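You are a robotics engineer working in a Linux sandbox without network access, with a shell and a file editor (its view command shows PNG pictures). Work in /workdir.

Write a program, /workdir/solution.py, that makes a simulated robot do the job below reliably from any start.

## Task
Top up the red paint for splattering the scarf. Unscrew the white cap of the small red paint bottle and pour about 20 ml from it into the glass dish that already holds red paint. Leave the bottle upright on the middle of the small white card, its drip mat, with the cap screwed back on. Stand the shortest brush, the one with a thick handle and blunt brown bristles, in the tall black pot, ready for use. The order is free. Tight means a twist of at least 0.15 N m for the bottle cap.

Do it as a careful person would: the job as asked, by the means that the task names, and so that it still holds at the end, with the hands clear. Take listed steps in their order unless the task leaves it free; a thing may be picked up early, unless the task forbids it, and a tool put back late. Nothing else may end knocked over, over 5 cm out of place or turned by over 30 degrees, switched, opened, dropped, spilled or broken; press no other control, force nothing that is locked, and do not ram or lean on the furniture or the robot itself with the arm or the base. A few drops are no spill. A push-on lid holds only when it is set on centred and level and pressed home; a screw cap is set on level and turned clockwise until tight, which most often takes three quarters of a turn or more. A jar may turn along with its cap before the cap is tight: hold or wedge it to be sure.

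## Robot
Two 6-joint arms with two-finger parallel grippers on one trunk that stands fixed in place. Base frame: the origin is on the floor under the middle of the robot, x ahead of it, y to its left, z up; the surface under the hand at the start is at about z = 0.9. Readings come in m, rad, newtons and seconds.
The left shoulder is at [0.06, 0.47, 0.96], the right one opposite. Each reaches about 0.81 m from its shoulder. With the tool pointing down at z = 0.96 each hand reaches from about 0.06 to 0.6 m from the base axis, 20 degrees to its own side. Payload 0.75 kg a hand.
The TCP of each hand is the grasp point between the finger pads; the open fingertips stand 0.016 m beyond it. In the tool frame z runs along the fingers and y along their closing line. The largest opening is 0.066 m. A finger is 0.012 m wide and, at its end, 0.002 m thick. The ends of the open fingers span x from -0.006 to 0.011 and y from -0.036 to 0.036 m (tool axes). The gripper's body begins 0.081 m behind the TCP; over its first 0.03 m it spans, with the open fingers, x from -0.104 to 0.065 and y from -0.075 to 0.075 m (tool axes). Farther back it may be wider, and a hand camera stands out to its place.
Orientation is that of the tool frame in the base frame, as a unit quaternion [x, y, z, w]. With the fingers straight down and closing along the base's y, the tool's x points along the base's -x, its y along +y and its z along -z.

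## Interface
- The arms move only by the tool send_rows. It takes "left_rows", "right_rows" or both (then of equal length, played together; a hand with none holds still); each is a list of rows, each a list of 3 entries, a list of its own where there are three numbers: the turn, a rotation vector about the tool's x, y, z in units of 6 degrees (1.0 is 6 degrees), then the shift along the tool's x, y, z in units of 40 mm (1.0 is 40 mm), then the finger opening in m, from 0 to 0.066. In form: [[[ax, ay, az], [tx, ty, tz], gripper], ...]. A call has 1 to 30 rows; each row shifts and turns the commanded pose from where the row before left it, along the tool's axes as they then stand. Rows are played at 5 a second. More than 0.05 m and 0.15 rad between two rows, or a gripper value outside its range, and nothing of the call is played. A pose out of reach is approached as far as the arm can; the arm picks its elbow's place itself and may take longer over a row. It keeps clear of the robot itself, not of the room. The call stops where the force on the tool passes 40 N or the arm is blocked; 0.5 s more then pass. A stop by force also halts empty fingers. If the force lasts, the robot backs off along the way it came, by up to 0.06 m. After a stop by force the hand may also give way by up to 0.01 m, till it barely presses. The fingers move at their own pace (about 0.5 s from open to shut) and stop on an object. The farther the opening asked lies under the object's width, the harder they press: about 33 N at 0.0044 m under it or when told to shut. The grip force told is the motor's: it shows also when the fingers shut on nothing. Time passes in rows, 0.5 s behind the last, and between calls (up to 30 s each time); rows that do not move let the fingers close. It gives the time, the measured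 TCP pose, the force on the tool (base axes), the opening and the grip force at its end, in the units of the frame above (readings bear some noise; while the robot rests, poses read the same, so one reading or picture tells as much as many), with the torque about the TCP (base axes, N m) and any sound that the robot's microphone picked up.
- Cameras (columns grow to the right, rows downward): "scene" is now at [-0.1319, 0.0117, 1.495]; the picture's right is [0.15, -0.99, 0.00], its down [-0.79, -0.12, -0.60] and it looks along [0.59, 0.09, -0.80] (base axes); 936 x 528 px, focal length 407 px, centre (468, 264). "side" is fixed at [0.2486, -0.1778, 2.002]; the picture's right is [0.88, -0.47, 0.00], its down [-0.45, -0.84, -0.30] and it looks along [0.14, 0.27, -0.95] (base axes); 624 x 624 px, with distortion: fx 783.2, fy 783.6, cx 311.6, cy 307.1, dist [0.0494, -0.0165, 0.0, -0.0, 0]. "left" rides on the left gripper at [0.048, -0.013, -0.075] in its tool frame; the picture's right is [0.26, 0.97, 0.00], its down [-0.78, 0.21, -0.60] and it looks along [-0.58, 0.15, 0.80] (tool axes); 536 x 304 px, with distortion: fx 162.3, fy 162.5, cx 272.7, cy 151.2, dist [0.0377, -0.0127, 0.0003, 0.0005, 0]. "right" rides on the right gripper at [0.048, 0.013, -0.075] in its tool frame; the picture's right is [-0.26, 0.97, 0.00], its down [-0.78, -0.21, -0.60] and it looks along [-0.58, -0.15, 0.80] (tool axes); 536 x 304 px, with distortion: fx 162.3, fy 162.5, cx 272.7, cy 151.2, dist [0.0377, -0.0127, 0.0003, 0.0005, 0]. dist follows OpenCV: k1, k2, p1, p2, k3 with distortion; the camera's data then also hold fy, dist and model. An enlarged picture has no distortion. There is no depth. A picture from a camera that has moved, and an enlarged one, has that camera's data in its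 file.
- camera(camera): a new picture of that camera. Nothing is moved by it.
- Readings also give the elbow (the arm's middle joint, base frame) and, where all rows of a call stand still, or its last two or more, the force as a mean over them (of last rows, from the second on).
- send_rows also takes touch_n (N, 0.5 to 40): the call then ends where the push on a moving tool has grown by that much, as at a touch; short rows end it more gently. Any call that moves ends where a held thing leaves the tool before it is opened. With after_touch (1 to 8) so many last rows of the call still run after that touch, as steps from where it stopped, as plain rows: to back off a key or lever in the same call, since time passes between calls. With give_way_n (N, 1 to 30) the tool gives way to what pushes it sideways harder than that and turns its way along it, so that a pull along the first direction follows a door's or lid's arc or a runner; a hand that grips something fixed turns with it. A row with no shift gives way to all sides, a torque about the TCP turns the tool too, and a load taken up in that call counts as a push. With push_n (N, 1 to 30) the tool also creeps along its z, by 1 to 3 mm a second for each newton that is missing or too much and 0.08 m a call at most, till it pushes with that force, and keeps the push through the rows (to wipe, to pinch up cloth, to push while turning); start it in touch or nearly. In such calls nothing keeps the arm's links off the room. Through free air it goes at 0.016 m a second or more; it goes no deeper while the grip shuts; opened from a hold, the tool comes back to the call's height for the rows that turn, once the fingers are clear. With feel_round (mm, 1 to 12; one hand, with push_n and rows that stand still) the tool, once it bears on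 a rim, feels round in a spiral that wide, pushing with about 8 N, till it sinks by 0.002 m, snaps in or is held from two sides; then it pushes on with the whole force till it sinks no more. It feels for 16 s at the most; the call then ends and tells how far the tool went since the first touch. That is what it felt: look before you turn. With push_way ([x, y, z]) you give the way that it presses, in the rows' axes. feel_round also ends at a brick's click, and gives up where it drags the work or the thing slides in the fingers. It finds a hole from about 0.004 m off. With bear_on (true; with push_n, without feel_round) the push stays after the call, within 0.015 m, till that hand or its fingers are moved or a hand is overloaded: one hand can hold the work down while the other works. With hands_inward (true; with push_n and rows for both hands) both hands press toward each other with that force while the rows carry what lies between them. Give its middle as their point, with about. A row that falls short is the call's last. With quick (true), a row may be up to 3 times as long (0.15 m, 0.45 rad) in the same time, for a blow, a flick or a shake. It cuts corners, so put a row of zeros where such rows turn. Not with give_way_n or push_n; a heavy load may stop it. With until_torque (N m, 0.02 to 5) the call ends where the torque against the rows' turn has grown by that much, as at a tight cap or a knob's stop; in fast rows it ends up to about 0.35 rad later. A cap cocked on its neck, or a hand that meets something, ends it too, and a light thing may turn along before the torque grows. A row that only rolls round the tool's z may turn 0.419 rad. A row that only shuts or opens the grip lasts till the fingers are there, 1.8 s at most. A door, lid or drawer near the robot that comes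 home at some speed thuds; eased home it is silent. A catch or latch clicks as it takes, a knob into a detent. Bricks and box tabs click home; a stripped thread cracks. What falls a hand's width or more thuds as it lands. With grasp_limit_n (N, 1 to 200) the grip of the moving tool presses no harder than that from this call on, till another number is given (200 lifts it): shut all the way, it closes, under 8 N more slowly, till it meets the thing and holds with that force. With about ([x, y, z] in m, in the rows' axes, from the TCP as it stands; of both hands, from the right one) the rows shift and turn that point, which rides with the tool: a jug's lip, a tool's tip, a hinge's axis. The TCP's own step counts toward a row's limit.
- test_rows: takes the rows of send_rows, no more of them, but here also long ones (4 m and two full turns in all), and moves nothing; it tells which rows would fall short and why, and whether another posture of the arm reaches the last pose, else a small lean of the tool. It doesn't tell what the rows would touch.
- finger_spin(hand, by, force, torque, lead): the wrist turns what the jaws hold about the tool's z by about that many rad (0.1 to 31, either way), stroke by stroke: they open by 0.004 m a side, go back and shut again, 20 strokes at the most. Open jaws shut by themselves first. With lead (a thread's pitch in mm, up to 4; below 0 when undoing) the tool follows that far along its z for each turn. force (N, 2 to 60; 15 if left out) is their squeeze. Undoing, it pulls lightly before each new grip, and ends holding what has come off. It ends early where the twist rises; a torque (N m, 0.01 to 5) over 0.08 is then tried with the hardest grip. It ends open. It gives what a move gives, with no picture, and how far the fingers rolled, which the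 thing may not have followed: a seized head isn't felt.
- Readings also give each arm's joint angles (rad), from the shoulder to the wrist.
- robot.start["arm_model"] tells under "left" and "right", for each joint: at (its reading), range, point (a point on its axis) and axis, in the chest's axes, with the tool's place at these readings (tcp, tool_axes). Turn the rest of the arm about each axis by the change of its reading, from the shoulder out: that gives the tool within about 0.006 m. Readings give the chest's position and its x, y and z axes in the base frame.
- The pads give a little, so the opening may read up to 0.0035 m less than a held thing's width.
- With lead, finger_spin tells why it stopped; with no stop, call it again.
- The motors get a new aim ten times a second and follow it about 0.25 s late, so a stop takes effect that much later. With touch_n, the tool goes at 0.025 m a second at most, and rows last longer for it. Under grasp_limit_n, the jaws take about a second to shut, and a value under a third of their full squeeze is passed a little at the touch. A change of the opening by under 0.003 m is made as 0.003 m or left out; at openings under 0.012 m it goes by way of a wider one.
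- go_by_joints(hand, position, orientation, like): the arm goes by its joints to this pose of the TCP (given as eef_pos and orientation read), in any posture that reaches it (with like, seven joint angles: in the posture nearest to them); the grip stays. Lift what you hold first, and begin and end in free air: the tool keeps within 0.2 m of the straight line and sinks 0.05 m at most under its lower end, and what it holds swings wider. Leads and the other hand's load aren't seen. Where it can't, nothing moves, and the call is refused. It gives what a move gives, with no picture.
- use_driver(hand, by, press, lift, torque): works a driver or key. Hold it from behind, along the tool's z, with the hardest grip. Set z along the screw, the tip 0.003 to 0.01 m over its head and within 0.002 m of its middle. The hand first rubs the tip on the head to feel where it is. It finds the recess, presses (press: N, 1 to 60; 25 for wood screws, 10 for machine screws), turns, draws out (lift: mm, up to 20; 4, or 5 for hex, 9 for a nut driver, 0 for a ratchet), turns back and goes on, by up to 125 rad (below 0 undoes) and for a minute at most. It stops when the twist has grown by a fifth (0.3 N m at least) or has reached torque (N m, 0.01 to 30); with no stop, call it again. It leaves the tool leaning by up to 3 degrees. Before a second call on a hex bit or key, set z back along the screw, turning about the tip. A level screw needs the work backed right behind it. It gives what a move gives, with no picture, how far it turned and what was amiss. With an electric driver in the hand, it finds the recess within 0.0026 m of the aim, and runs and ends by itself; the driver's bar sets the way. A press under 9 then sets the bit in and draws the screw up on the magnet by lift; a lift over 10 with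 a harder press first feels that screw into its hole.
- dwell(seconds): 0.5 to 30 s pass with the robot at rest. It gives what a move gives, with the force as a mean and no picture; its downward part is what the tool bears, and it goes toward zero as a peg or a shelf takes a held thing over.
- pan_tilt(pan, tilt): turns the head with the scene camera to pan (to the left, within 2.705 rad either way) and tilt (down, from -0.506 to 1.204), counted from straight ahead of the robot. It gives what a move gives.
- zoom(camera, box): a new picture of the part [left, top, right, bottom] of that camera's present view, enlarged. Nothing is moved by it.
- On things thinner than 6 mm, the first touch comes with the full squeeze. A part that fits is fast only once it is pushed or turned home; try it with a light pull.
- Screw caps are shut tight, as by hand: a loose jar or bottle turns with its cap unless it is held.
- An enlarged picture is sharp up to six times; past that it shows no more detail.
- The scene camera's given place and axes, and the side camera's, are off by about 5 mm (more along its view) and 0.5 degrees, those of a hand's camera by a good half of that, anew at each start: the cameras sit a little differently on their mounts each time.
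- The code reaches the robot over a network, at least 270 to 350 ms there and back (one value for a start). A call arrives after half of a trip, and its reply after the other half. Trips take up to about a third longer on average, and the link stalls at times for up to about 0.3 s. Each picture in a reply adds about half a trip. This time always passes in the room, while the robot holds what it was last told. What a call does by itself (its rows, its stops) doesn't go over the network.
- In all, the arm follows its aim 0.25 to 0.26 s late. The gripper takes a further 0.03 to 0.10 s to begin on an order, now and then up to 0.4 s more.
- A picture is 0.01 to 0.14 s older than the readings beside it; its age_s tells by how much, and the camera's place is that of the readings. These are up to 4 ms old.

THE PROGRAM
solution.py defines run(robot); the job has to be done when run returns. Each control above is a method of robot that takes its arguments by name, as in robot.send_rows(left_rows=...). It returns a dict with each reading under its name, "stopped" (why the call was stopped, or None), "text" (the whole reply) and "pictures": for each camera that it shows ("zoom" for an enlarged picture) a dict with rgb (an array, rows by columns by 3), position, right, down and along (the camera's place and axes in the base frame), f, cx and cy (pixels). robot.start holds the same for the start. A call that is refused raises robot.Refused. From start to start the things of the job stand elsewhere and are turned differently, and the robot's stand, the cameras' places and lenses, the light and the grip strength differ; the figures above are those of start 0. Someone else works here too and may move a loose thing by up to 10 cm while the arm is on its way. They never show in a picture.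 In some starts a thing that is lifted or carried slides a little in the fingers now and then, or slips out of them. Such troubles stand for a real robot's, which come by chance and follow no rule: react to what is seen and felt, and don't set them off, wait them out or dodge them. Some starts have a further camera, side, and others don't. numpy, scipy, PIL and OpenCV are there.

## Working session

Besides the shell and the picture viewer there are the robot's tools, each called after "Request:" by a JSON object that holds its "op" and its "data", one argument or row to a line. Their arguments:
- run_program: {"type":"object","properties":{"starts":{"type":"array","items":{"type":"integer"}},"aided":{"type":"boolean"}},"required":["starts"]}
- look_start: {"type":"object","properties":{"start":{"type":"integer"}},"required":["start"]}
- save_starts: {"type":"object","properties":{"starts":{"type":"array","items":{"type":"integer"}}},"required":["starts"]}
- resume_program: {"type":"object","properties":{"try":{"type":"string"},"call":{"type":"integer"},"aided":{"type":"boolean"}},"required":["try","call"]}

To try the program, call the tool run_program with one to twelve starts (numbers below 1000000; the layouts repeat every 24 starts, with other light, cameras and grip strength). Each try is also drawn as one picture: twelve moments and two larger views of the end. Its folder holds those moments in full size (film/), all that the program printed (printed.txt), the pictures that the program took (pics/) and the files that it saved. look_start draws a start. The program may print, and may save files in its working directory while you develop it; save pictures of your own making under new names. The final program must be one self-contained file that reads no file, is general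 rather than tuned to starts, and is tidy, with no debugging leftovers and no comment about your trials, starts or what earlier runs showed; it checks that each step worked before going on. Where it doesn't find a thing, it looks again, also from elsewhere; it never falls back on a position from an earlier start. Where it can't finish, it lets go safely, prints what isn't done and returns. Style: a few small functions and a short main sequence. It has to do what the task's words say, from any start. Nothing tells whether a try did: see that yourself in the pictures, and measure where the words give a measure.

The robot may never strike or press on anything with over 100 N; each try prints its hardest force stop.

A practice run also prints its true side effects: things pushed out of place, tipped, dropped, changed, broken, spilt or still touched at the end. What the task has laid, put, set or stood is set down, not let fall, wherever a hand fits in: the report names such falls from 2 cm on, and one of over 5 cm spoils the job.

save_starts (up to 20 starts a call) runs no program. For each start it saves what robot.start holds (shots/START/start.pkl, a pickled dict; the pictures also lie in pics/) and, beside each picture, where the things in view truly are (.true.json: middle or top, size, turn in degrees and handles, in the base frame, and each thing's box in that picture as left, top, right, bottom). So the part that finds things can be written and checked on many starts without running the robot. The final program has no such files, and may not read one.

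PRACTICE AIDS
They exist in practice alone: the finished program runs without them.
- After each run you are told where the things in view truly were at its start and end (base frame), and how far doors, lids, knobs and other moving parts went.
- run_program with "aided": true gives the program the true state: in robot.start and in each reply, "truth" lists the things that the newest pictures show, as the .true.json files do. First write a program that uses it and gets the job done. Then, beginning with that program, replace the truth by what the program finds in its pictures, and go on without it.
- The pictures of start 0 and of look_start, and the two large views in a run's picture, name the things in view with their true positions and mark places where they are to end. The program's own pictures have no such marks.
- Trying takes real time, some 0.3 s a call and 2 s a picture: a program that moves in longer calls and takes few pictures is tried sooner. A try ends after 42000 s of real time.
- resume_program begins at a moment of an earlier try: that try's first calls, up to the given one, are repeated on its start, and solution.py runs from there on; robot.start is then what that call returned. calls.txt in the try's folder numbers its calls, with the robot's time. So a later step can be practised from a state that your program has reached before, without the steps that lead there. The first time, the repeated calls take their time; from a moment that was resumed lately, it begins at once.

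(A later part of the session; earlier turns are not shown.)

Request:
{"op": "run_program", "data": {
  "starts": [12,13,14,15,16,17,18,19,20,21,22,23],
  "aided": true
}}

```text
start 12: the program ran to its end; ended at 1305 s after 767 calls; force stops 0; side effects: none; picture: runs/032_start12/film.png
truly, at the start (base frame, m): paint bottle middle [0.601, -0.1, 0.948], turned -90.0 degrees; red paint dish middle [0.509, 0.068, 0.918], turned -121.0 degrees; blank gift card middle [0.525, -0.09, 0.9], turned 0.0 degrees; stencil brush middle [0.378, -0.105, 0.907], turned 71.0 degrees; brush pot middle [0.572, -0.336, 0.962], turned 100.0 degrees; bottle cap middle [0.602, -0.1, 0.988], turned -90.0 degrees
truly, at the end (base frame, m): paint bottle middle [0.522, -0.091, 0.948], turned -152.0 degrees; red paint dish middle [0.509, 0.068, 0.918], turned -121.0 degrees; blank gift card middle [0.525, -0.09, 0.9], turned 0.0 degrees; stencil brush middle [0.584, -0.339, 0.979], turned -12.0 degrees; brush pot middle [0.572, -0.336, 0.962], turned 100.0 degrees
1) (0.6 -0.1 2.9) (0.7 -0.1 2.2) (0.2 -0.6 0.1) (-0.2 0.1 -2.6)
[630] pair [0.7254 0.8141] [-1.2 -0.9 36.8] [0.009 0.01  1.   ] [-0.016 -0.004  1.   ] 0.8993
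[641] sink right 4.295 [0.081 0.028 0.273] n=9 (0.1 0.5 6.3) (0.3 -0.5 4.8) (-0.2 -0.2 3.1) (-0.1 -0.1 2.8) (-0.0 0.0 2.7) (0.4 0.6 2.4) (-0.1 1.0 -0.2)
[646] pair [0.6701 0.8868] [ 0.2  1.  24. ] [0.011 0.001 1.   ] [ 0.005 -0.002  1.   ] 0.8997
[652] sink right 0 [-0.329 -0.557  0.004] n=5 (-0.2 0.5 7.6) (-0.2 0.4 6.9) (0.6 -0.5 4.3) (0.4 -0.5 3.1) (0.3 -0.3 -0.8)
[657] pair [0.6448 0.8452] [ 0.2 -0.2 10.2] [0.015 0.01  1.   ] [0.005 0.017 1.   ] 0.8991
[672] sink right 14.2 [ 0.031 -0.241 -0.087] n=13 (-0.2 -0.1 0.7) (-0.2 -0.2 0.6) (-0.1 -0.2 0.6) (-0.1 -0.3 0.6) (-0.2 -0.3 0.6) (-0.1 -0.3 0.6) (-0.1 -0.3 0.6)
[677] pair [0.6022 0.8387] [-0.4 -0.2  2.5] [0.016 0.006 1.   ] [-0.02  -0.004  1.   ] 0.8992
[678] tighten 2.988 0.0394 False
[679] tighten 5.302 0.062 False
[683] send_rows STOPPED: stopped in row 9 (right hand): the torque grew by the amount asked; the commanded pose is now the measured one
[684] tighten 6.114 0.5089 True
[689] pair [0.5276 0.8467] [-0.2 -0.1 -1.4] [0.03  0.025 0.999] [0.023 0.025 0.999] 0.9007
[692] line right [ 0.1 -0.  -3.9]
== c0692_free_hands call 692 t 1168.6
[697] line left [-0.9  0.8 -6.8]
== c0701_place_bottle call 701 t 1208.9
[703] search table edge 0.9894 [ 0.34  -0.154]
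[704] search card 0.8628 [ 0.526 -0.09 ]
[705] search pot 0.8105 [ 0.574 -0.335]
[706] search dish 0.8591 [0.51  0.068]
[707] search bottle 0.5357 [ 0.378 -0.101]
[712] look bottle [0.6 1.4 0.  0.  0.  0. ] 0.8351
[717] line right [-0.031  0.739  0.739]
[719] look bottle [ 0.025 -0.353  0.     0.     0.     0.   ] 0.9348
[722] line right [0.692 0.649 0.77 ]
[723] grasp bottle right 0.0288 19.2
[725] line right [ 1.4 -0.7 -2.3]
[728] held bottle [  0.1   0.1  -0.7  -3.3 -14.7   2.7] 0.7686 [true [30.7  1.3 30.1] 1]
[732] held bottle [-0.   0.1  0.4 -0.9  1.7  0.8] 0.9091 [true [30.5  1.  30. ] 1]
[735] line right [ 0.718 -0.736 -0.679]
[748] sink right 10.3 [ 0.078  0.086 -0.033] n=11 (-0.5 0.4 11.7) (-0.7 0.5 10.8) (-0.2 1.0 8.6) (0.9 -0.3 6.6) (0.5 -0.7 3.8) (-0.2 0.1 2.0) (0.2 0.5 1.9)
[751] line right [-2.   1.5 -7. ]
[757] search table edge 0.9782 [ 0.34  -0.158]
[758] search card 0.8302 [ 0.526 -0.09 ]
[759] search pot 0.7861 [ 0.574 -0.335]
[760] search dish 0.8338 [0.51  0.068]
[761] search bottle 0.33 None
[765] search bottle 0.3551 [ 0.523 -0.09 ]
[767] on card 3.019
The job is done.

start 13: the program ran to its end; ended at 1105 s after 632 calls; force stops 0; side effects: none; picture: runs/032_start13/film.png
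truly, at the start (base frame, m): paint bottle middle [0.501, 0.1, 0.948], turned -90.0 degrees; red paint dish middle [0.371, 0.254, 0.918], turned 108.0 degrees; blank gift card middle [0.425, 0.11, 0.9], turned 0.0 degrees; stencil brush middle [0.32, -0.014, 0.907], turned 64.0 degrees; brush pot middle [0.474, -0.116, 0.962], turned -160.0 degrees; test sheet middle [0.66, 0.46, 0.9], its own corners [[0.56, 0.612, 0.9], [0.55, 0.315, 0.9], [0.76, 0.308, 0.9], [0.77, 0.605, 0.902]], 100% lying open
truly, at the end (base frame, m): paint bottle middle [0.422, 0.113, 0.948], turned -102.0 degrees; red paint dish middle [0.371, 0.254, 0.918], turned 108.0 degrees; blank gift card middle [0.425, 0.11, 0.9], turned 0.0 degrees; stencil brush middle [0.479, -0.103, 0.979], turned 70.0 degrees; brush pot middle [0.474, -0.116, 0.962], turned -160.0 degrees
 0.3 4. ]
[503] sink right 0 [-0.568 -0.881  0.068] n=9 (0.3 0.1 12.2) (0.2 0.2 10.8) (0.3 0.5 10.4) (-0.2 0.2 3.6) (-0.0 0.6 3.2) (-0.0 0.7 1.4) (-0.2 0.4 -6.0)
[508] pair [0.6456 0.8378] [ 1.3  0.4 26.5] [0.    0.006 1.   ] [0.004 0.017 1.   ] 0.8997
[509] sink right 0 [-0.9 -1.3  0. ] n=0 
[514] pair [0.69 0.8467] [ 0.7 -1.5 23. ] [-0.004 -0.003  1.   ] [0.005 0.023 1.   ] 0.8994
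[526] sink right 3.055 [ 0.482 -0.023  0.067] n=10 (0.7 0.2 4.2) (0.7 0.3 4.0) (0.5 -0.3 2.1) (0.4 -0.4 2.1) (0.1 0.3 2.1) (-0.3 0.2 0.1) (-0.2 0.3 -2.4)
[531] pair [0.6528 0.8767] [-0.5  0.1  8.6] [-0.001 -0.003  1.   ] [-0.    -0.003  1.   ] 0.8988
[544] sink right 13.19 [-0.344  0.307  0.013] n=11 (-0.9 0.1 0.4) (-0.7 0.3 0.4) (-0.3 0.3 0.5) (-0.3 0.3 0.5) (0.1 0.5 0.4) (0.1 0.6 0.5) (0.1 0.5 0.5)
[549] pair [0.6289 0.8919] [ 1.  -1.1  4.3] [-0.     0.008  1.   ] [-0.027 -0.007  1.   ] 0.8993
[550] tighten 2.991 0.02936 False
[551] tighten 5.307 0.06845 False
[555] tighten 8.291 0.08633 False
[556] send_rows STOPPED: stopped in row 7 (right hand): the torque grew by the amount asked; the commanded pose is now the measured one
[557] tighten 8.876 0.3953 True
[562] pair [0.6802 0.6855] [ 1.1 -0.5 -2. ] [0.011 0.008 1.   ] [0.066 0.021 0.998] 0.9018
[565] line right [-0.9 -1.2  1.3]
== c0565_free_hands call 565 t 980.4
[570] line left [ 1.6  0.3 -2.7]
== c0573_place_bottle call 573 t 1016.9
[575] search table edge 0.9838 [ 0.238 -0.45 ]
[576] search card 0.9979 [0.422 0.112]
[577] search pot 0.8387 [ 0.473 -0.113]
[578] search dish 0.8561 [0.368 0.256]
[579] search bottle 0.6007 [ 0.273 -0.041]
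[584] look bottle [ 0.5 -1.1 -0.  -0.  -0.   0. ] 0.9072
[589] line left [-0.07   0.563 -0.585]
[591] look bottle [ 0.088 -0.092 -0.     0.    -0.     0.   ] 0.8229
[598] line left [ 0.1 -1.5  0.7]
[599] grasp bottle left 0.0294 19.4
[601] line left [ 0.4 -1.5 -0.7]
[604] held bottle [ 0.5 -0.3 -0.3 -9.9 -8.1  4.6] 0.8595 [true [18.9  1.3 38.2] 1]
[608] held bottle [-0.1 -0.1  0.4 -4.4  0.8  2. ] 0.8889 [true [17.2  0.7 40.6] 1]
[611] line left [-0.   1.2 -1.8]
[621] sink left 9.329 [-0.166  0.234  0.002] n=8 (-0.3 0.6 12.7) (0.0 0.2 12.5) (0.2 -0.4 11.9) (-0.2 -0.4 10.6) (-0.6 -0.1 8.7) (0.1 0.6 7.2) (-0.0 0.5 5.1)
[624] line left [-1.7 -1.1 -0.1]
[628] search table edge 0.9822 [ 0.238 -0.446]
[629] search card 0.8246 [0.422 0.112]
[630] search pot 0.8431 [ 0.473 -0.113]
[631] search dish 0.8561 [0.368 0.256]
[632] search bottle 0.6515 [0.42  0.115]
[632] on card 3.968
The job is done.

start 14: the program ran to its end; ended at 1362 s after 800 calls; force stops 0; side effects: none; picture: runs/032_start14/film.png
truly, at the start (base frame, m): paint bottle middle [0.501, -0.1, 0.948], turned -90.0 degrees; red paint dish middle [0.449, 0.014, 0.918], turned -139.0 degrees; blank gift card middle [0.425, -0.09, 0.9], turned 0.0 degrees; stencil brush middle [0.301, -0.178, 0.907], turned 61.0 degrees; brush pot middle [0.579, -0.113, 0.962], turned 94.0 degrees
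truly, at the end (base frame, m): paint bottle middle [0.422, -0.093, 0.948], turned -83.0 degrees; red paint dish middle [0.449, 0.014, 0.918], turned -139.0 degrees; blank gift card middle [0.425, -0.09, 0.9], turned 0.0 degrees; stencil brush middle [0.346, -0.093, 0.907], turned 63.0 degrees; brush pot middle [0.579, -0.113, 0.962], turned 94.0 degrees
.0) (0.9 -0.5 2.8) (0.7 -0.8 2.4) (-0.0 -0.2 0.5) (-0.3 -0.3 -0.4)
[678] pair [0.7333 0.8523] [-1.2 -1.1 31.1] [0.002 0.017 1.   ] [ 0.007 -0.008  1.   ] 0.9054
[685] sink right 0.2664 [ 0.145  0.348 -0.068] n=6 (-0.1 -1.3 5.2) (0.3 -0.3 4.2) (0.1 0.1 2.7) (-0.6 -0.1 0.4) (-0.4 0.3 0.0) (0.3 -0.1 -1.9)
[690] pair [0.5916 0.9195] [-0.4 -0.7 21.5] [0.013 0.025 1.   ] [-0.012 -0.003  1.   ] 0.906
[698] sink right 1.85 [0.198 0.091 0.325] n=7 (-0.7 -0.5 6.1) (-1.0 -0.7 5.5) (-0.5 0.0 3.6) (-0.1 0.5 3.2) (0.7 -0.0 0.7) (0.5 -0.5 0.1) (0.2 -0.2 -0.1)
[703] pair [0.5904 0.8322] [ 1.  -0.2  9. ] [-0.026  0.012  1.   ] [ 0.02  -0.002  1.   ] 0.9055
[706] sink right 0 [ 0.423 -0.901  0.049] n=2 (0.3 -0.5 2.6) (0.7 -0.1 -1.0)
[711] pair [0.618 0.8] [-0.1  0.2  3. ] [-0.003  0.007  1.   ] [-0.013 -0.008  1.   ] 0.9024
[712] tighten 2.988 0.06528 False
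[713] send_rows STOPPED: stopped in row 20 (right hand): the torque grew by the amount asked; the commanded pose is now the measured one
[714] tighten 4.775 0.6226 True
[719] pair [0.5517 0.6977] [-0.2  0.2  1.8] [0.034 0.047 0.998] [ 0.051 -0.011  0.999] 0.8993
[722] line right [ 0.3 -2.4 -1.6]
== c0722_free_hands call 722 t 1229.3
[727] line left [-1.6 -0.8 -3.2]
== c0731_place_bottle call 731 t 1268.2
[735] search table edge 0.8391 [0.245 0.11 ]
[736] search card 0.927 [ 0.431 -0.087]
[737] search pot 0.8645 [ 0.586 -0.109]
[738] search dish 0.8869 [0.455 0.017]
[739] search bottle 0.5227 [ 0.261 -0.152]
[742] search brush 0.5127 [ 0.352 -0.091]
[747] look bottle [ 0.386 -0.165 -0.    -0.    -0.     0.   ] 0.9167
[752] line right [-0.735 -0.103 -0.985]
[754] look bottle [-0.187 -0.26  -0.     0.    -0.    -0.   ] 0.8947
[760] line right [0.8 0.4 1.8]
[761] grasp bottle right 0.0289 19.3
[763] line right [-0.4 -1.3  1.5]
[766] held bottle [ -0.2  -0.3   0.   -4.4 -11.8   2.1] 0.8811 [true [25.   4.1 37.2] 1]
[770] held bottle [-0.  -0.1  0.2 -1.4  2.2  0.7] 0.831 [true [26.   2.  37.5] 1]
[773] line right [ 0.464 -0.041 -0.327]
[785] sink right 9.891 [-0.191  0.099 -0.171] n=10 (0.0 -0.1 11.7) (0.2 0.0 10.2) (0.2 0.2 9.6) (-0.1 -0.7 7.2) (0.0 -0.5 5.8) (0.9 0.1 2.8) (1.1 0.3 2.8)
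[788] line right [-0.2 -0.7 -4.2]
[794] search table edge 0.887 [ 0.245 -0.026]
[795] search card 0.6605 [ 0.431 -0.087]
[796] search pot 0.8386 [ 0.586 -0.109]
[797] search dish 0.8833 [0.455 0.017]
[798] search bottle 0.7207 [ 0.429 -0.09 ]
[800] search brush 0.3653 [ 0.342 -0.109]
[800] on card 3.853
Not done: standing the brush in the pot

start 15: the program ran to its end; ended at 1053 s after 661 calls; force stops 0; side effects: none; picture: runs/032_start15/film.png
truly, at the start (base frame, m): paint bottle middle [0.501, -0.1, 0.948], turned -90.0 degrees; red paint dish middle [0.381, 0.074, 0.918], turned 17.0 degrees; blank gift card middle [0.425, -0.09, 0.9], turned 0.0 degrees; stencil brush middle [0.384, -0.288, 0.907], turned 94.0 degrees; brush pot middle [0.514, -0.197, 0.962], turned 83.0 degrees; bottle cap middle [0.502, -0.1, 0.988], turned -90.0 degrees
truly, at the end (base frame, m): paint bottle middle [0.424, -0.089, 0.948], turned -62.0 degrees; red paint dish middle [0.381, 0.074, 0.918], turned 17.0 degrees; blank gift card middle [0.425, -0.09, 0.9], turned 0.0 degrees; stencil brush middle [0.523, -0.192, 0.978], turned 28.0 degrees; brush pot middle [0.514, -0.197, 0.962], turned 83.0 degrees
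.9]
[516] line right [ 0.4 -0.6  1.8]
[526] sink right 0 [-0.05  -0.398 -0.035] n=9 (-0.0 -0.1 11.3) (0.2 0.2 9.2) (0.4 0.3 8.2) (0.4 0.4 8.0) (-0.1 -0.4 2.3) (0.3 0.8 0.8) (-0.2 0.2 -2.2)
[531] pair [0.7198 0.9241] [ 0.2 -0.6 30.1] [ 0.002 -0.013  1.   ] [ 0.004 -0.006  1.   ] 0.8994
[532] sink right 0 [ 0.081 -0.348  0.304] n=0 
[537] pair [0.6517 0.8639] [-0.4 -0.8 24.1] [-0.007 -0.01   1.   ] [0.004 0.01  1.   ] 0.8987
[551] sink right 6.229 [0.145 0.235 0.083] n=12 (-0.2 -0.1 4.1) (-0.1 0.1 2.8) (-0.1 0.2 2.6) (-0.2 -0.1 0.7) (-0.3 -0.0 0.7) (-0.2 0.1 0.7) (-0.3 0.1 -1.0)
[556] pair [0.6382 0.8643] [-0.3 -0.8 10.6] [ 0.006 -0.01   1.   ] [-0.005 -0.01   1.   ] 0.8991
[574] sink right 13.87 [-0.374 -0.006 -0.024] n=16 (-0.5 0.4 0.2) (-0.5 0.4 0.2) (-0.4 0.5 0.1) (-0.4 0.5 0.1) (-0.4 0.4 0.1) (-0.4 0.4 0.1) (-0.4 0.4 0.1)
[579] pair [0.601 0.8592] [-0.3  0.3  2.2] [0.012 0.004 1.   ] [-0.026 -0.006  1.   ] 0.8992
[580] tighten 2.99 0.04325 False
[581] send_rows STOPPED: stopped in row 19 (right hand): the torque grew by the amount asked; the commanded pose is now the measured one
[582] tighten 4.732 0.747 True
[587] pair [0.6194 0.75] [ 0.1   -0.246 -0.981] [0.011 0.032 0.999] [0.034 0.004 0.999] 0.9005
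[590] line right [-0.154 -0.326 -0.602]
== c0590_free_hands call 590 t 922.0
[595] line left [0.616 0.973 0.648]
== c0600_place_bottle call 600 t 968.6
[604] search table edge 0.9429 [ 0.239 -0.174]
[605] search card 0.9386 [ 0.425 -0.097]
[606] search pot 0.8314 [ 0.513 -0.205]
[607] search dish 0.725 [0.384 0.067]
[608] search bottle 0.5461 [ 0.281 -0.042]
[613] look bottle [ 0.399  0.238  0.     0.     0.    -0.   ] 0.9381
[618] line right [1.5 0.1 0.7]
[620] look bottle [-0.086 -0.303  0.     0.     0.    -0.   ] 0.9167
[622] line right [ 1.3 -0.3 -0. ]
[623] grasp bottle right 0.0294 18.3
[625] line right [0.453 0.204 0.518]
[628] held bottle [ 0.  -0.6 -0.4 -3.3 -1.4  1.5] 0.7442 [true [14.9  3.5 40.1] 1]
[632] held bottle [-0.2 -0.   0.7 -5.3 -6.6  2.4] 0.8592 [true [15.   6.9 40. ] 1]
[634] line right [ 1.2 -2.   0.9]
[648] sink right 11.13 [ 0.227 -0.068  0.081] n=12 (-0.4 1.1 13.1) (-1.1 0.5 9.7) (-0.9 0.4 7.7) (0.1 -0.4 3.8) (0.6 0.6 3.8) (0.1 0.3 1.8) (1.0 0.9 1.5)
[651] line right [-3.1  1.8 -3.8]
[657] search table edge 0.9441 [ 0.239 -0.182]
[658] search card 0.8227 [ 0.426 -0.097]
[659] search pot 0.8433 [ 0.513 -0.205]
[660] search dish 0.8099 [0.384 0.067]
[661] search bottle 0.4244 [ 0.425 -0.096]
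[661] on card 0.4887
The job is done.

start 16: the program ran to its end; ended at 276 s after 153 calls; force stops 0; side effects: brush pot tipped; brush pot was pushed out of place; picture: runs/032_start16/film.png
truly, at the start (base frame, m): paint bottle middle [0.501, 0.1, 0.948], turned -90.0 degrees; red paint dish middle [0.358, 0.22, 0.918], turned 128.0 degrees; blank gift card middle [0.425, 0.11, 0.9], turned 0.0 degrees; stencil brush middle [0.322, -0.001, 0.907], turned -34.0 degrees; brush pot middle [0.445, -0.07, 0.962], turned 1.0 degrees; bottle cap middle [0.502, 0.1, 0.988], turned -90.0 degrees
truly, at the end (base frame, m): paint bottle middle [0.501, 0.1, 0.948], turned -90.0 degrees; red paint dish middle [0.358, 0.22, 0.918], turned 128.0 degrees; blank gift card middle [0.425, 0.11, 0.9], turned 0.0 degrees; stencil brush middle [0.319, 0.003, 0.907], turned -19.0 degrees; brush pot middle [0.341, -0.068, 0.94], turned -112.0 degrees
== c0000_prepare call 0 t None
[8] search table edge 0.9625 [ 0.239 -0.45 ]
[11] search card 0.5703 [0.422 0.101]
[12] search pot 0.6299 [ 0.442 -0.076]
[13] search dish 0.6021 [0.355 0.21 ]
[14] search bottle 0.7095 [0.498 0.092]
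[15] search brush 0.9277 [ 0.319 -0.008]
[72] search table edge 0.9596 [ 0.24  -0.358]
[73] search card 0.9861 [0.426 0.107]
[74] search pot 0.33 None
[75] search dish 0.8567 [0.359 0.217]
[76] search bottle 0.7631 [0.503 0.097]
[77] search brush 0.6752 [0.32  0.001]
[81] search pot 0.33 None
[85] search pot 0.33 None
prepare: the pot was not found
== c0089_prepare call 89 t 213.3
[93] search table edge 0.9714 [ 0.24 -0.45]
[94] search card 0.998 [0.426 0.107]
[95] search pot 0.33 None
[96] search dish 0.902 [0.359 0.217]
[97] search bottle 0.8095 [0.503 0.097]
[98] search brush 0.6807 [0.32  0.001]
[102] search pot 0.33 None
[106] search pot 0.33 None
prepare: the pot was not found
== c0110_prepare call 110 t 234.3
[115] search table edge 0.9592 [ 0.24 -0.45]
[116] search card 0.998 [0.426 0.107]
[117] search pot 0.33 None
[118] search dish 0.8792 [0.359 0.217]
[119] search bottle 0.7431 [0.503 0.097]
[120] search brush 0.7023 [0.32  0.001]
[124] search pot 0.33 None
[128] search pot 0.33 None
prepare: the pot was not found
== c0132_prepare call 132 t 255.2
[136] search table edge 0.9686 [ 0.24 -0.45]
[137] search card 0.9861 [0.426 0.107]
[138] search pot 0.33 None
[139] search dish 0.8567 [0.359 0.217]
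[140] search bottle 0.7696 [0.503 0.097]
[141] search brush 0.6946 [0.32  0.001]
[145] search pot 0.33 None
[149] search pot 0.33 None
prepare: the pot was not found
== c0153_free_hands call 153 t 275.7
Not done: standing the brush in the pot, pouring the paint, screwing the cap back on, standing the bottle on the card

start 17: the program ran to its end; ended at 1190 s after 654 calls; force stops 0; side effects: none; picture: runs/032_start17/film.png
truly, at the start (base frame, m): paint bottle middle [0.501, 0.0, 0.948], turned -90.0 degrees; red paint dish middle [0.557, 0.086, 0.918], turned -66.0 degrees; blank gift card middle [0.425, 0.01, 0.9], turned 0.0 degrees; stencil brush middle [0.287, -0.085, 0.907], turned 48.0 degrees; brush pot middle [0.486, -0.121, 0.962], turned -50.0 degrees
truly, at the end (base frame, m): paint bottle middle [0.409, 0.029, 0.948], turned -67.0 degrees; red paint dish middle [0.557, 0.086, 0.918], turned -66.0 degrees; blank gift card middle [0.418, 0.007, 0.9], turned 0.0 degrees; stencil brush middle [0.49, -0.105, 0.98], turned 70.0 degrees; brush pot middle [0.485, -0.119, 0.962], turned -47.0 degrees
ttle is not on the middle of the card
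== c0526_place_bottle call 526 t 1010.1
[530] search table edge 0.8811 [ 0.248 -0.43 ]
[531] search card 0.7423 [0.431 0.012]
[532] search pot 0.8685 [ 0.491 -0.117]
[533] search dish 0.8637 [0.563 0.088]
[534] search bottle 0.3502 [0.407 0.04 ]
[539] look bottle [ 0.6  2.2 -0.  -0.  -0.   0. ] 0.5773
[544] line left [ 0.4  1.  -1. ]
[546] look bottle [-2.   0.9 -0.  -0.  -0.   0. ] 0.5543
[550] line left [-0.  -0.5 -1.2]
[551] grasp bottle left 0.0297 18.4
[553] line left [-0.3 -0.7 -4.4]
[556] held bottle [  0.4   0.7   4.8  -1.3 -29.6   1.1] 0.4923 [true [24.  -8.7 35.2] 2]
[560] held bottle [-12.5  -0.4   0.6   3.7 -14.3  -2.8] 0.5476 [true [24.9 -8.5 36. ] 2]
[563] line left [-0.768 -0.706 -0.492]
[574] sink left 13.36 [-0.163  0.193  0.152] n=9 (0.4 0.9 15.7) (-0.6 -0.2 15.2) (-0.7 -0.4 14.4) (-0.9 0.1 12.0) (-0.5 -0.2 11.7) (-0.5 -0.1 11.3) (-0.6 -0.2 10.8)
[577] line left [ 0.5  1.6 -1.2]
[583] search table edge 0.9564 [ 0.248 -0.45 ]
[584] search card 0.7828 [0.43  0.012]
[585] search pot 0.8523 [ 0.491 -0.117]
[586] search dish 0.8617 [0.563 0.088]
[587] search bottle 0.366 [0.409 0.036]
[587] on card 32.24
place_bottle: the bottle is not on the middle of the card
== c0589_place_bottle call 589 t 1098.3
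[593] search table edge 0.9335 [ 0.248 -0.442]
[594] search card 0.793 [0.43  0.012]
[595] search pot 0.8366 [ 0.491 -0.117]
[596] search dish 0.8599 [0.563 0.088]
[597] search bottle 0.3584 [0.409 0.036]
[602] look bottle [-0.4  7.1 -0.   0.  -0.   0. ] 0.5895
[608] line left [0.5 0.1 2.9]
[610] look bottle [ 0.393  0.454 -0.    -0.     0.    -0.   ] 0.5556
[614] line left [0.588 0.018 0.253]
[615] grasp bottle left 0.0294 18.5
[617] line left [ 1.1 -1.4 -3.5]
[620] held bottle [ 0.8  0.1  2.1 -1.6 23.3  1.4] 0.4925 [true [26.  -8.7 34.4] 2]
[624] held bottle [ 1.5 -0.4 -1.1  2.9 10.5 -2.5] 0.5 [true [26.7 -9.6 34.4] 1]
[626] line left [ 0.171  0.206 -0.539]
[639] sink left 9.584 [-0.07  -0.076  0.036] n=11 (-0.2 -0.2 15.0) (-0.7 0.3 12.7) (0.2 -0.3 10.6) (0.1 -0.2 8.7) (0.2 -0.9 4.5) (0.3 0.3 3.0) (1.1 0.4 2.5)
[642] line left [-0.7 -0.2 -6.1]
[648] search table edge 0.9023 [ 0.248 -0.45 ]
[649] search card 0.7803 [0.424 0.009]
[650] search pot 0.9193 [ 0.491 -0.117]
[651] search dish 0.8817 [0.563 0.088]
[652] search bottle 0.4018 [0.414 0.036]
[652] on card 28.66
place_bottle: the bottle is not on the middle of the card
Not done: pouring the paint, screwing the cap back on, standing the bottle on the card

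start 18: the program ran to its end; ended at 815 s after 524 calls; force stops 0; side effects: none; picture: runs/032_start18/film.png
truly, at the start (base frame, m): paint bottle middle [0.501, 0.0, 0.948], turned -90.0 degrees; red paint dish middle [0.392, 0.15, 0.918], turned 113.0 degrees; blank gift card middle [0.425, 0.01, 0.9], turned 0.0 degrees; stencil brush middle [0.306, -0.052, 0.907], turned 90.0 degrees; brush pot middle [0.478, -0.153, 0.962], turned 17.0 degrees
truly, at the end (base frame, m): paint bottle middle [0.277, -0.04, 0.947], turned -106.0 degrees; red paint dish middle [0.392, 0.15, 0.918], turned 113.0 degrees; blank gift card middle [0.425, 0.01, 0.9], turned 0.0 degrees; stencil brush middle [0.487, -0.144, 0.979], turned 56.0 degrees; brush pot middle [0.478, -0.153, 0.962], turned 17.0 degrees
 search brush 0.33 None
[376] search brush 0.33 None
[381] search brush 0.33 None
open_bottle: the brush was not found
== c0385_open_bottle call 385 t 651.0
[387] search table edge 0.9922 [ 0.241 -0.018]
[388] search card 0.9999 [0.427 0.009]
[389] search pot 0.8054 [ 0.48  -0.154]
[390] search dish 0.9243 [0.395 0.149]
[391] search bottle 0.7901 [ 0.279 -0.04 ]
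[393] search brush 0.33 None
[398] search brush 0.33 None
[403] search brush 0.33 None
open_bottle: the brush was not found
== c0407_open_bottle call 407 t 679.0
[409] search table edge 0.9911 [ 0.241 -0.018]
[410] search card 0.9999 [0.427 0.009]
[411] search pot 0.8357 [ 0.48  -0.154]
[412] search dish 0.8799 [0.395 0.149]
[413] search bottle 0.7502 [ 0.279 -0.04 ]
[415] search brush 0.33 None
[420] search brush 0.33 None
[425] search brush 0.33 None
open_bottle: the brush was not found
== c0429_free_hands call 429 t 706.7
== c0429_place_bottle call 429 t 706.7
[433] search table edge 0.9835 [ 0.241 -0.022]
[434] search card 0.9999 [0.427 0.009]
[435] search pot 0.8343 [ 0.48  -0.154]
[436] search dish 0.9023 [0.394 0.149]
[437] search bottle 0.7681 [ 0.279 -0.04 ]
[439] search brush 0.33 None
[444] search brush 0.33 None
[449] search brush 0.33 None
place_bottle: the brush was not found
== c0453_place_bottle call 453 t 736.5
[456] search table edge 0.9861 [ 0.241 -0.022]
[457] search card 0.9999 [0.427 0.009]
[458] search pot 0.8281 [ 0.48  -0.154]
[459] search dish 0.8796 [0.394 0.149]
[460] search bottle 0.7988 [ 0.279 -0.04 ]
[462] search brush 0.33 None
[468] search brush 0.33 None
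[473] search brush 0.33 None
place_bottle: the brush was not found
== c0477_place_bottle call 477 t 763.2
[481] search table edge 0.9832 [0.241 0.01 ]
[482] search card 0.9999 [0.427 0.009]
[483] search pot 0.7937 [ 0.48  -0.154]
[484] search dish 0.8562 [0.394 0.149]
[485] search bottle 0.8037 [ 0.279 -0.04 ]
[487] search brush 0.33 None
[492] search brush 0.33 None
[497] search brush 0.33 None
place_bottle: the brush was not found
== c0501_place_bottle call 501 t 789.7
[503] search table edge 0.9906 [ 0.241 -0.018]
[504] search card 0.9999 [0.427 0.009]
[505] search pot 0.8035 [ 0.48  -0.154]
[506] search dish 0.9275 [0.395 0.149]
[507] search bottle 0.7824 [ 0.279 -0.04 ]
[509] search brush 0.33 None
[515] search brush 0.33 None
[520] search brush 0.33 None
place_bottle: the brush was not found
Not done: standing the brush in the pot, pouring the paint, screwing the cap back on, standing the bottle on the card

start 19: the program ran to its end; ended at 506 s after 317 calls; force stops 0; side effects: red bottle tipped; picture: runs/032_start19/film.png
truly, at the start (base frame, m): paint bottle middle [0.501, -0.05, 0.948], turned -90.0 degrees; red paint dish middle [0.504, 0.139, 0.918], turned -167.0 degrees; blank gift card middle [0.425, -0.04, 0.9], turned 0.0 degrees; stencil brush middle [0.405, -0.264, 0.907], turned -56.0 degrees; brush pot middle [0.589, -0.057, 0.962], turned -89.0 degrees; bottle cap middle [0.502, -0.05, 0.988], turned -90.0 degrees
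truly, at the end (base frame, m): paint bottle middle [0.555, -0.129, 0.916], turned -121.0 degrees; red paint dish middle [0.504, 0.139, 0.918], turned -167.0 degrees; blank gift card middle [0.425, -0.04, 0.9], turned 0.0 degrees; stencil brush middle [0.595, -0.056, 0.977], turned 21.0 degrees; brush pot middle [0.589, -0.057, 0.962], turned -89.0 degrees
ed one)
[174] line right [-0.2  2.   1.6]
== c0177_open_bottle call 177 t 367.1
[181] search table edge 0.853 [ 0.247 -0.438]
[182] search card 0.9994 [ 0.429 -0.037]
[183] search pot 0.8145 [ 0.594 -0.053]
[184] search dish 0.8043 [0.507 0.142]
[185] search bottle 0.33 None
[189] search bottle 0.33 None
[193] search bottle 0.33 None
open_bottle: the bottle was not found
== c0197_open_bottle call 197 t 386.7
[201] search table edge 0.8513 [ 0.247 -0.438]
[202] search card 0.9994 [ 0.43  -0.037]
[203] search pot 0.848 [ 0.594 -0.053]
[204] search dish 0.8257 [0.507 0.142]
[205] search bottle 0.33 None
[209] search bottle 0.33 None
[213] search bottle 0.33 None
open_bottle: the bottle was not found
== c0217_open_bottle call 217 t 406.4
[221] search table edge 0.8524 [ 0.247 -0.438]
[222] search card 0.9994 [ 0.43  -0.037]
[223] search pot 0.8509 [ 0.594 -0.053]
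[224] search dish 0.854 [0.507 0.142]
[225] search bottle 0.33 None
[229] search bottle 0.33 None
[233] search bottle 0.33 None
open_bottle: the bottle was not found
== c0237_free_hands call 237 t 426.5
== c0237_place_bottle call 237 t 426.5
[241] search table edge 0.8583 [ 0.247 -0.442]
[242] search card 0.9994 [ 0.429 -0.037]
[243] search pot 0.7835 [ 0.594 -0.053]
[244] search dish 0.8735 [0.507 0.142]
[245] search bottle 0.33 None
[249] search bottle 0.33 None
[253] search bottle 0.33 None
place_bottle: the bottle was not found
== c0257_place_bottle call 257 t 446.4
[261] search table edge 0.8527 [ 0.247 -0.442]
[262] search card 0.9994 [ 0.429 -0.037]
[263] search pot 0.87 [ 0.594 -0.053]
[264] search dish 0.8493 [0.507 0.142]
[265] search bottle 0.33 None
[269] search bottle 0.33 None
[273] search bottle 0.33 None
place_bottle: the bottle was not found
== c0277_place_bottle call 277 t 466.1
[281] search table edge 0.8541 [ 0.247 -0.438]
[282] search card 0.9994 [ 0.43  -0.037]
[283] search pot 0.7885 [ 0.594 -0.053]
[284] search dish 0.8058 [0.507 0.142]
[285] search bottle 0.33 None
[289] search bottle 0.33 None
[293] search bottle 0.33 None
place_bottle: the bottle was not found
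== c0297_place_bottle call 297 t 486.1
[301] search table edge 0.8688 [ 0.247 -0.446]
[302] search card 0.9994 [ 0.43  -0.037]
[303] search pot 0.7603 [ 0.594 -0.053]
[304] search dish 0.8527 [0.507 0.142]
[305] search bottle 0.33 None
[309] search bottle 0.33 None
[313] search bottle 0.33 None
place_bottle: the bottle was not found
Not done: pouring the paint, screwing the cap back on, standing the bottle on the card

start 20: the program ran to its end; ended at 1604 s after 1034 calls; force stops 0; side effects: none; picture: runs/032_start20/film.png
truly, at the start (base frame, m): paint bottle middle [0.551, -0.15, 0.948], turned -90.0 degrees; red paint dish middle [0.471, 0.089, 0.918], turned 86.0 degrees; blank gift card middle [0.475, -0.14, 0.9], turned 0.0 degrees; stencil brush middle [0.406, -0.352, 0.907], turned -90.0 degrees; brush pot middle [0.495, -0.258, 0.962], turned -4.0 degrees; bottle cap middle [0.552, -0.15, 0.988], turned -90.0 degrees
truly, at the end (base frame, m): paint bottle middle [0.47, -0.141, 0.948], turned 29.0 degrees; red paint dish middle [0.471, 0.089, 0.918], turned 86.0 degrees; blank gift card middle [0.475, -0.14, 0.9], turned 0.0 degrees; stencil brush middle [0.505, -0.248, 0.98], turned 48.0 degrees; brush pot middle [0.495, -0.258, 0.962], turned -4.0 degrees
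ottle 0.492 [ 0.476 -0.14 ]
[866] search brush 0.33 None
[872] search brush 0.33 None
[878] search brush 0.3678 [ 0.795 -0.097]
[885] look bottle [ 0.099  0.474  0.     0.    -0.    -0.   ] 0.7629
[894] line right [-1.8 -0.1  1.9]
[896] look bottle [-0.398  0.056 -0.     0.    -0.    -0.   ] 0.8021
[902] line right [ 0.2 -1.3  1.6]
[903] grasp bottle right 0.0294 18.6
[905] line right [-1.5 -1.6 -0.6]
[908] held bottle [-1.9 -0.3 -1.5 -3.9 -7.4  1.8] 0.875 [true [19.  -2.1 37.8] 0]
[912] held bottle [ 0.3 -0.   0.2 -1.1 -2.5  0.5] 0.831 [true [19.9  0.3 37.2] 0]
[915] line right [ 0.4 -1.3 -0.4]
[925] sink right 9.303 [-0.546  0.319 -0.072] n=8 (-0.2 -0.9 14.6) (0.3 -0.6 14.5) (-0.0 0.4 12.9) (0.0 -1.0 9.7) (0.2 -0.7 8.3) (1.2 0.0 6.8) (-0.1 1.1 5.8)
[928] line right [-0.1 -0.5 -1.8]
[934] search table edge 0.9613 [ 0.291 -0.214]
[935] search card 0.8044 [ 0.477 -0.138]
[936] search pot 0.8167 [ 0.497 -0.256]
[937] search dish 0.854 [0.473 0.09 ]
[939] search bottle 0.4975 [ 0.463 -0.139]
[941] search brush 0.3421 [ 0.799 -0.099]
[941] on card 14.37
place_bottle: the bottle is not on the middle of the card
== c0943_place_bottle call 943 t 1482.8
[947] search table edge 0.9596 [ 0.291 -0.21 ]
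[948] search card 0.8158 [ 0.477 -0.138]
[949] search pot 0.7659 [ 0.497 -0.256]
[950] search dish 0.8299 [0.473 0.09 ]
[952] search bottle 0.4973 [ 0.463 -0.139]
[954] search brush 0.33 None
[960] search brush 0.3554 [ 0.803 -0.101]
[967] look bottle [ 0.037  0.342  0.     0.    -0.    -0.   ] 0.75
[972] line right [ 1.   0.7 -0.7]
[974] look bottle [ 0.312 -0.122  0.     0.    -0.    -0.   ] 0.7812
[981] line right [-0.8 -0.  -1.3]
[982] grasp bottle right 0.0294 18.8
[984] line right [-0.3  0.  -4.1]
[987] held bottle [ 0.4  0.6 -0.4  3.3 -9.7 -1.6] 0.832 [true [19.2 -1.3 35.9] 0]
[991] held bottle [-0.  -0.3  0.1  0.1  3.9 -0.1] 0.8146 [true [19.3  0.  36.4] 1]
[993] line right [ 0.293 -0.513  0.649]
[1004] sink right 10.25 [-0.243  0.66  -0.078] n=9 (0.3 -0.5 17.6) (0.3 -0.5 15.5) (-0.1 -0.3 15.1) (-0.2 -0.0 13.8) (0.1 0.4 12.4) (0.9 -1.0 8.9) (-0.6 0.8 7.8)
[1007] line right [ 0.   0.7 -1.1]
[1013] search table edge 0.9589 [ 0.291 -0.198]
[1014] search card 0.801 [ 0.477 -0.138]
[1015] search pot 0.8063 [ 0.497 -0.256]
[1016] search dish 0.8525 [0.473 0.09 ]
[1018] search bottle 0.5669 [ 0.473 -0.14 ]
[1020] search brush 0.33 None
[1026] search brush 0.33 None
[1032] search brush 0.3608 [ 0.797 -0.098]
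[1034] on card 4.176
Not done: standing the brush in the pot

start 21: the program ran to its end; ended at 647 s after 379 calls; force stops 0; side effects: red bottle tipped; picture: runs/032_start21/film.png
truly, at the start (base frame, m): paint bottle middle [0.551, -0.05, 0.948], turned -90.0 degrees; red paint dish middle [0.581, 0.053, 0.918], turned 147.0 degrees; blank gift card middle [0.475, -0.04, 0.9], turned 0.0 degrees; stencil brush middle [0.345, -0.165, 0.907], turned -52.0 degrees; brush pot middle [0.649, -0.083, 0.962], turned 124.0 degrees
truly, at the end (base frame, m): paint bottle middle [0.297, -0.142, 0.016], turned 15.0 degrees; red paint dish middle [0.581, 0.053, 0.918], turned 147.0 degrees; blank gift card middle [0.475, -0.04, 0.9], turned 0.0 degrees; stencil brush middle [0.628, -0.085, 0.982], turned -118.0 degrees; brush pot middle [0.649, -0.083, 0.962], turned 124.0 degrees
hud
[256] line left [-1.  -0.6  4.8]
== c0260_open_bottle call 260 t 524.5
[264] search table edge 0.9466 [ 0.29  -0.114]
[265] search card 0.9992 [ 0.475 -0.043]
[266] search pot 0.8189 [ 0.649 -0.087]
[267] search dish 0.8457 [0.582 0.049]
[267] search bottle 0.33 None
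[270] search bottle 0.33 None
[273] search bottle 0.33 None
open_bottle: the bottle was not found
== c0277_open_bottle call 277 t 542.0
[281] search table edge 0.8497 [ 0.288 -0.446]
[282] search card 0.9992 [ 0.475 -0.043]
[283] search pot 0.8088 [ 0.649 -0.087]
[284] search dish 0.8625 [0.582 0.049]
[284] search bottle 0.33 None
[287] search bottle 0.33 None
[290] search bottle 0.33 None
open_bottle: the bottle was not found
== c0294_open_bottle call 294 t 559.5
[298] search table edge 0.9428 [ 0.29  -0.106]
[299] search card 0.9992 [ 0.476 -0.043]
[300] search pot 0.8178 [ 0.649 -0.087]
[301] search dish 0.8371 [0.582 0.049]
[301] search bottle 0.33 None
[304] search bottle 0.33 None
[307] search bottle 0.33 None
open_bottle: the bottle was not found
== c0311_free_hands call 311 t 576.9
== c0311_place_bottle call 311 t 576.9
[315] search table edge 0.8685 [ 0.288 -0.446]
[316] search card 0.9992 [ 0.476 -0.043]
[317] search pot 0.8182 [ 0.649 -0.087]
[318] search dish 0.8322 [0.582 0.049]
[318] search bottle 0.33 None
[321] search bottle 0.33 None
[324] search bottle 0.33 None
place_bottle: the bottle was not found
== c0328_place_bottle call 328 t 594.3
[332] search table edge 0.8592 [ 0.288 -0.446]
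[333] search card 0.9992 [ 0.475 -0.043]
[334] search pot 0.8147 [ 0.649 -0.087]
[335] search dish 0.8439 [0.582 0.049]
[335] search bottle 0.33 None
[338] search bottle 0.33 None
[341] search bottle 0.33 None
place_bottle: the bottle was not found
== c0345_place_bottle call 345 t 611.7
[349] search table edge 0.8651 [ 0.288 -0.442]
[350] search card 0.9992 [ 0.476 -0.043]
[351] search pot 0.8216 [ 0.649 -0.087]
[352] search dish 0.8301 [0.582 0.049]
[352] search bottle 0.33 None
[355] search bottle 0.33 None
[358] search bottle 0.33 None
place_bottle: the bottle was not found
== c0362_place_bottle call 362 t 629.4
[366] search table edge 0.9429 [ 0.29  -0.114]
[367] search card 0.9992 [ 0.476 -0.043]
[368] search pot 0.8276 [ 0.649 -0.087]
[369] search dish 0.8801 [0.582 0.049]
[369] search bottle 0.33 None
[372] search bottle 0.33 None
[375] search bottle 0.33 None
place_bottle: the bottle was not found
Not done: pouring the paint, screwing the cap back on, standing the bottle on the card

start 22: the program ran to its end; ended at 850 s after 444 calls; force stops 0; side effects: none; picture: runs/032_start22/film.png
truly, at the start (base frame, m): paint bottle middle [0.551, -0.1, 0.948], turned -90.0 degrees; red paint dish middle [0.541, 0.099, 0.918], turned -80.0 degrees; blank gift card middle [0.475, -0.09, 0.9], turned 0.0 degrees; stencil brush middle [0.482, -0.237, 0.907], turned -98.0 degrees; brush pot middle [0.575, -0.197, 0.962], turned 75.0 degrees; bottle cap middle [0.552, -0.1, 0.988], turned -90.0 degrees
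truly, at the end (base frame, m): paint bottle middle [0.516, 0.27, 0.947], turned 65.0 degrees; red paint dish middle [0.541, 0.099, 0.918], turned -80.0 degrees; blank gift card middle [0.475, -0.09, 0.9], turned 0.0 degrees; stencil brush middle [0.585, -0.19, 0.979], turned 19.0 degrees; brush pot middle [0.575, -0.197, 0.962], turned 75.0 degrees; bottle cap middle [0.354, -0.464, 0.911], turned -51.0 degrees
 body
[343] line left [0.6 3.6 3.9]
== c0346_pour call 346 t 729.9
[352] search table edge 0.9356 [ 0.296 -0.158]
[353] search card 0.9984 [ 0.481 -0.086]
[355] search pot 0.8278 [ 0.582 -0.191]
[356] search dish 0.8073 [0.545 0.103]
[357] search bottle 0.6192 [0.517 0.272]
pour: there is no room to hold the bottle
== c0359_pour call 359 t 750.0
[363] search table edge 0.9427 [ 0.296 -0.15 ]
[364] search card 0.9984 [ 0.481 -0.086]
[366] search pot 0.8131 [ 0.582 -0.191]
[367] search dish 0.8303 [0.545 0.103]
[368] search bottle 0.6192 [0.517 0.272]
pour: there is no room to hold the bottle
== c0370_pour call 370 t 761.7
[374] search table edge 0.8449 [ 0.3  -0.45]
[375] search card 0.9984 [ 0.481 -0.086]
[377] search pot 0.8128 [ 0.582 -0.191]
[378] search dish 0.7847 [0.545 0.103]
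[379] search bottle 0.6192 [0.517 0.272]
pour: there is no room to hold the bottle
== c0381_close_bottle call 381 t 773.2
[385] search table edge 0.9383 [ 0.296 -0.158]
[386] search card 0.9984 [ 0.481 -0.086]
[388] search pot 0.8023 [ 0.582 -0.191]
[389] search dish 0.8295 [0.545 0.103]
[390] search bottle 0.5911 [0.517 0.272]
close_bottle: there is no room to hold the bottle
== c0392_close_bottle call 392 t 785.0
[396] search table edge 0.9393 [ 0.296 -0.154]
[397] search card 0.9984 [ 0.481 -0.086]
[399] search pot 0.8293 [ 0.582 -0.191]
[400] search dish 0.7613 [0.545 0.103]
[401] search bottle 0.5981 [0.517 0.272]
close_bottle: there is no room to hold the bottle
== c0403_close_bottle call 403 t 796.7
[407] search table edge 0.8454 [ 0.3  -0.45]
[408] search card 0.9984 [ 0.481 -0.086]
[410] search pot 0.8138 [ 0.582 -0.191]
[411] search dish 0.8303 [0.545 0.103]
[412] search bottle 0.6122 [0.517 0.272]
close_bottle: there is no room to hold the bottle
== c0414_close_bottle call 414 t 808.4
[417] search table edge 0.9398 [ 0.296 -0.154]
[418] search card 0.9984 [ 0.481 -0.086]
[419] search pot 0.7918 [ 0.582 -0.191]
[420] search dish 0.8077 [0.545 0.103]
[421] search bottle 0.6122 [0.517 0.272]
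close_bottle: there is no room to hold the bottle
== c0423_free_hands call 423 t 818.6
[427] held cap [  2.1  -1.1  -3.   -0.6 -26.7   0. ] 0.7051 [true [ 8.3 -3.7  4.9] 1]
[429] line right [-0.1  1.8 -1.9]
[440] sink right 4.214 [-0.157 -0.191  0.045] n=9 (-0.4 0.5 13.4) (-0.2 -0.6 11.0) (0.0 -0.9 8.2) (-0.1 -0.8 6.3) (0.1 0.3 3.7) (0.0 -0.2 1.6) (0.5 -0.6 -0.0)
[443] line right [-2.2  1.  -1.5]
Not done: pouring the paint, screwing the cap back on, standing the bottle on the card

start 23: the program ran to its end; ended at 1209 s after 636 calls; force stops 0; side effects: none; picture: runs/032_start23/film.png
truly, at the start (base frame, m): paint bottle middle [0.501, -0.1, 0.948], turned -90.0 degrees; red paint dish middle [0.449, 0.143, 0.918], turned -40.0 degrees; blank gift card middle [0.425, -0.09, 0.9], turned 0.0 degrees; stencil brush middle [0.303, -0.118, 0.907], turned -76.0 degrees; brush pot middle [0.516, -0.207, 0.962], turned 133.0 degrees
truly, at the end (base frame, m): paint bottle middle [0.422, -0.091, 0.948], turned 50.0 degrees; red paint dish middle [0.449, 0.143, 0.918], turned -40.0 degrees; blank gift card middle [0.425, -0.09, 0.9], turned 0.0 degrees; stencil brush middle [0.522, -0.197, 0.979], turned 58.0 degrees; brush pot middle [0.516, -0.207, 0.962], turned 133.0 degrees
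 right 9.668 [-0.202  0.032  0.103] n=20 (-0.4 -0.2 3.3) (-0.1 0.2 3.1) (-0.2 0.2 1.8) (-0.1 0.1 1.7) (-0.1 0.0 1.5) (0.5 -0.6 1.3) (1.0 -0.2 -1.4)
[515] pair [0.6538 0.8562] [ 2.9 -3.9 35.1] [-0.007  0.01   1.   ] [-0.035 -0.03   0.999] 0.9034
[524] sink right 1.603 [ 0.139  0.08  -0.168] n=8 (0.5 -1.4 6.5) (0.8 -0.2 4.9) (0.3 -0.3 3.8) (0.5 -0.4 2.9) (0.3 -0.3 2.2) (-0.6 0.1 1.5) (-0.7 0.7 -1.7)
[529] pair [0.639 0.8571] [-0.8  1.1 23.7] [-0.008  0.013  1.   ] [-0.002 -0.02   1.   ] 0.9032
[539] sink right 1.923 [-0.127 -0.564  0.119] n=9 (0.3 -1.2 7.1) (0.3 -0.9 6.6) (-0.1 0.7 5.9) (0.4 1.2 5.6) (0.4 1.3 3.3) (0.3 0.9 2.6) (0.2 -0.3 -0.1)
[544] pair [0.5871 0.8973] [ 0.1 -0.4 10.1] [-0.01   0.006  1.   ] [-0.001  0.011  1.   ] 0.9038
[548] sink right 0 [-0.325 -0.282 -0.19 ] n=3 (-0.1 -1.0 4.5) (0.1 0.1 0.8) (0.0 0.3 -1.1)
[553] pair [0.5753 0.8143] [ 0.  -0.2  1.1] [0.002 0.016 1.   ] [-0.015 -0.011  1.   ] 0.9036
[554] tighten 2.99 0.07413 False
[555] send_rows STOPPED: stopped in row 19 (right hand): the torque grew by the amount asked; the commanded pose is now the measured one
[556] tighten 4.716 0.5011 True
[561] pair [0.5621 0.5231] [-1.3  2.1 -7.2] [0.045 0.062 0.997] [ 0.053 -0.002  0.999] 0.9042
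[564] line right [-0.  -1.4 -1.4]
== c0564_free_hands call 564 t 1072.0
[569] line left [-1.8  2.1  0.1]
== c0573_place_bottle call 573 t 1110.0
[577] search table edge 0.8402 [ 0.242 -0.43 ]
[578] search card 0.9862 [ 0.429 -0.094]
[579] search pot 0.7769 [ 0.52  -0.211]
[580] search dish 0.8576 [0.455 0.138]
[581] search bottle 0.6812 [ 0.279 -0.038]
[586] look bottle [ 0.078 -0.202 -0.     0.    -0.     0.   ] 0.8351
[591] line right [-0.81   0.413  0.213]
[593] look bottle [-0.169  0.128 -0.     0.    -0.     0.   ] 0.7423
[597] line right [0.804 0.283 0.09 ]
[598] grasp bottle right 0.0294 17.7
[600] line right [ 0.5 -0.1 -4.8]
[603] held bottle [-0.2 -0.3  0.9  3.5 -6.  -1.6] 0.7769 [true [18.   5.6 38.4] 1]
[607] held bottle [-0.1 -0.1  0.5  0.7 -2.3 -0.3] 0.7626 [true [18.9  5.4 39.2] 1]
[609] line right [ 1.  -1.1 -1.4]
[622] sink right 10.73 [-0.052  0.124  0.021] n=11 (0.8 -0.7 9.5) (0.3 -0.0 7.6) (0.1 0.3 5.7) (-1.0 0.3 4.4) (-0.4 0.2 3.5) (-0.5 0.2 2.0) (0.4 0.9 2.0)
[625] line right [ 0. -0. -9.]
[631] search table edge 0.9145 [ 0.244 -0.17 ]
[632] search card 0.7724 [ 0.43  -0.094]
[633] search pot 0.7904 [ 0.52  -0.211]
[634] search dish 0.8344 [0.455 0.138]
[636] search bottle 0.583 [ 0.427 -0.095]
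[636] on card 2.902
The job is done.
```

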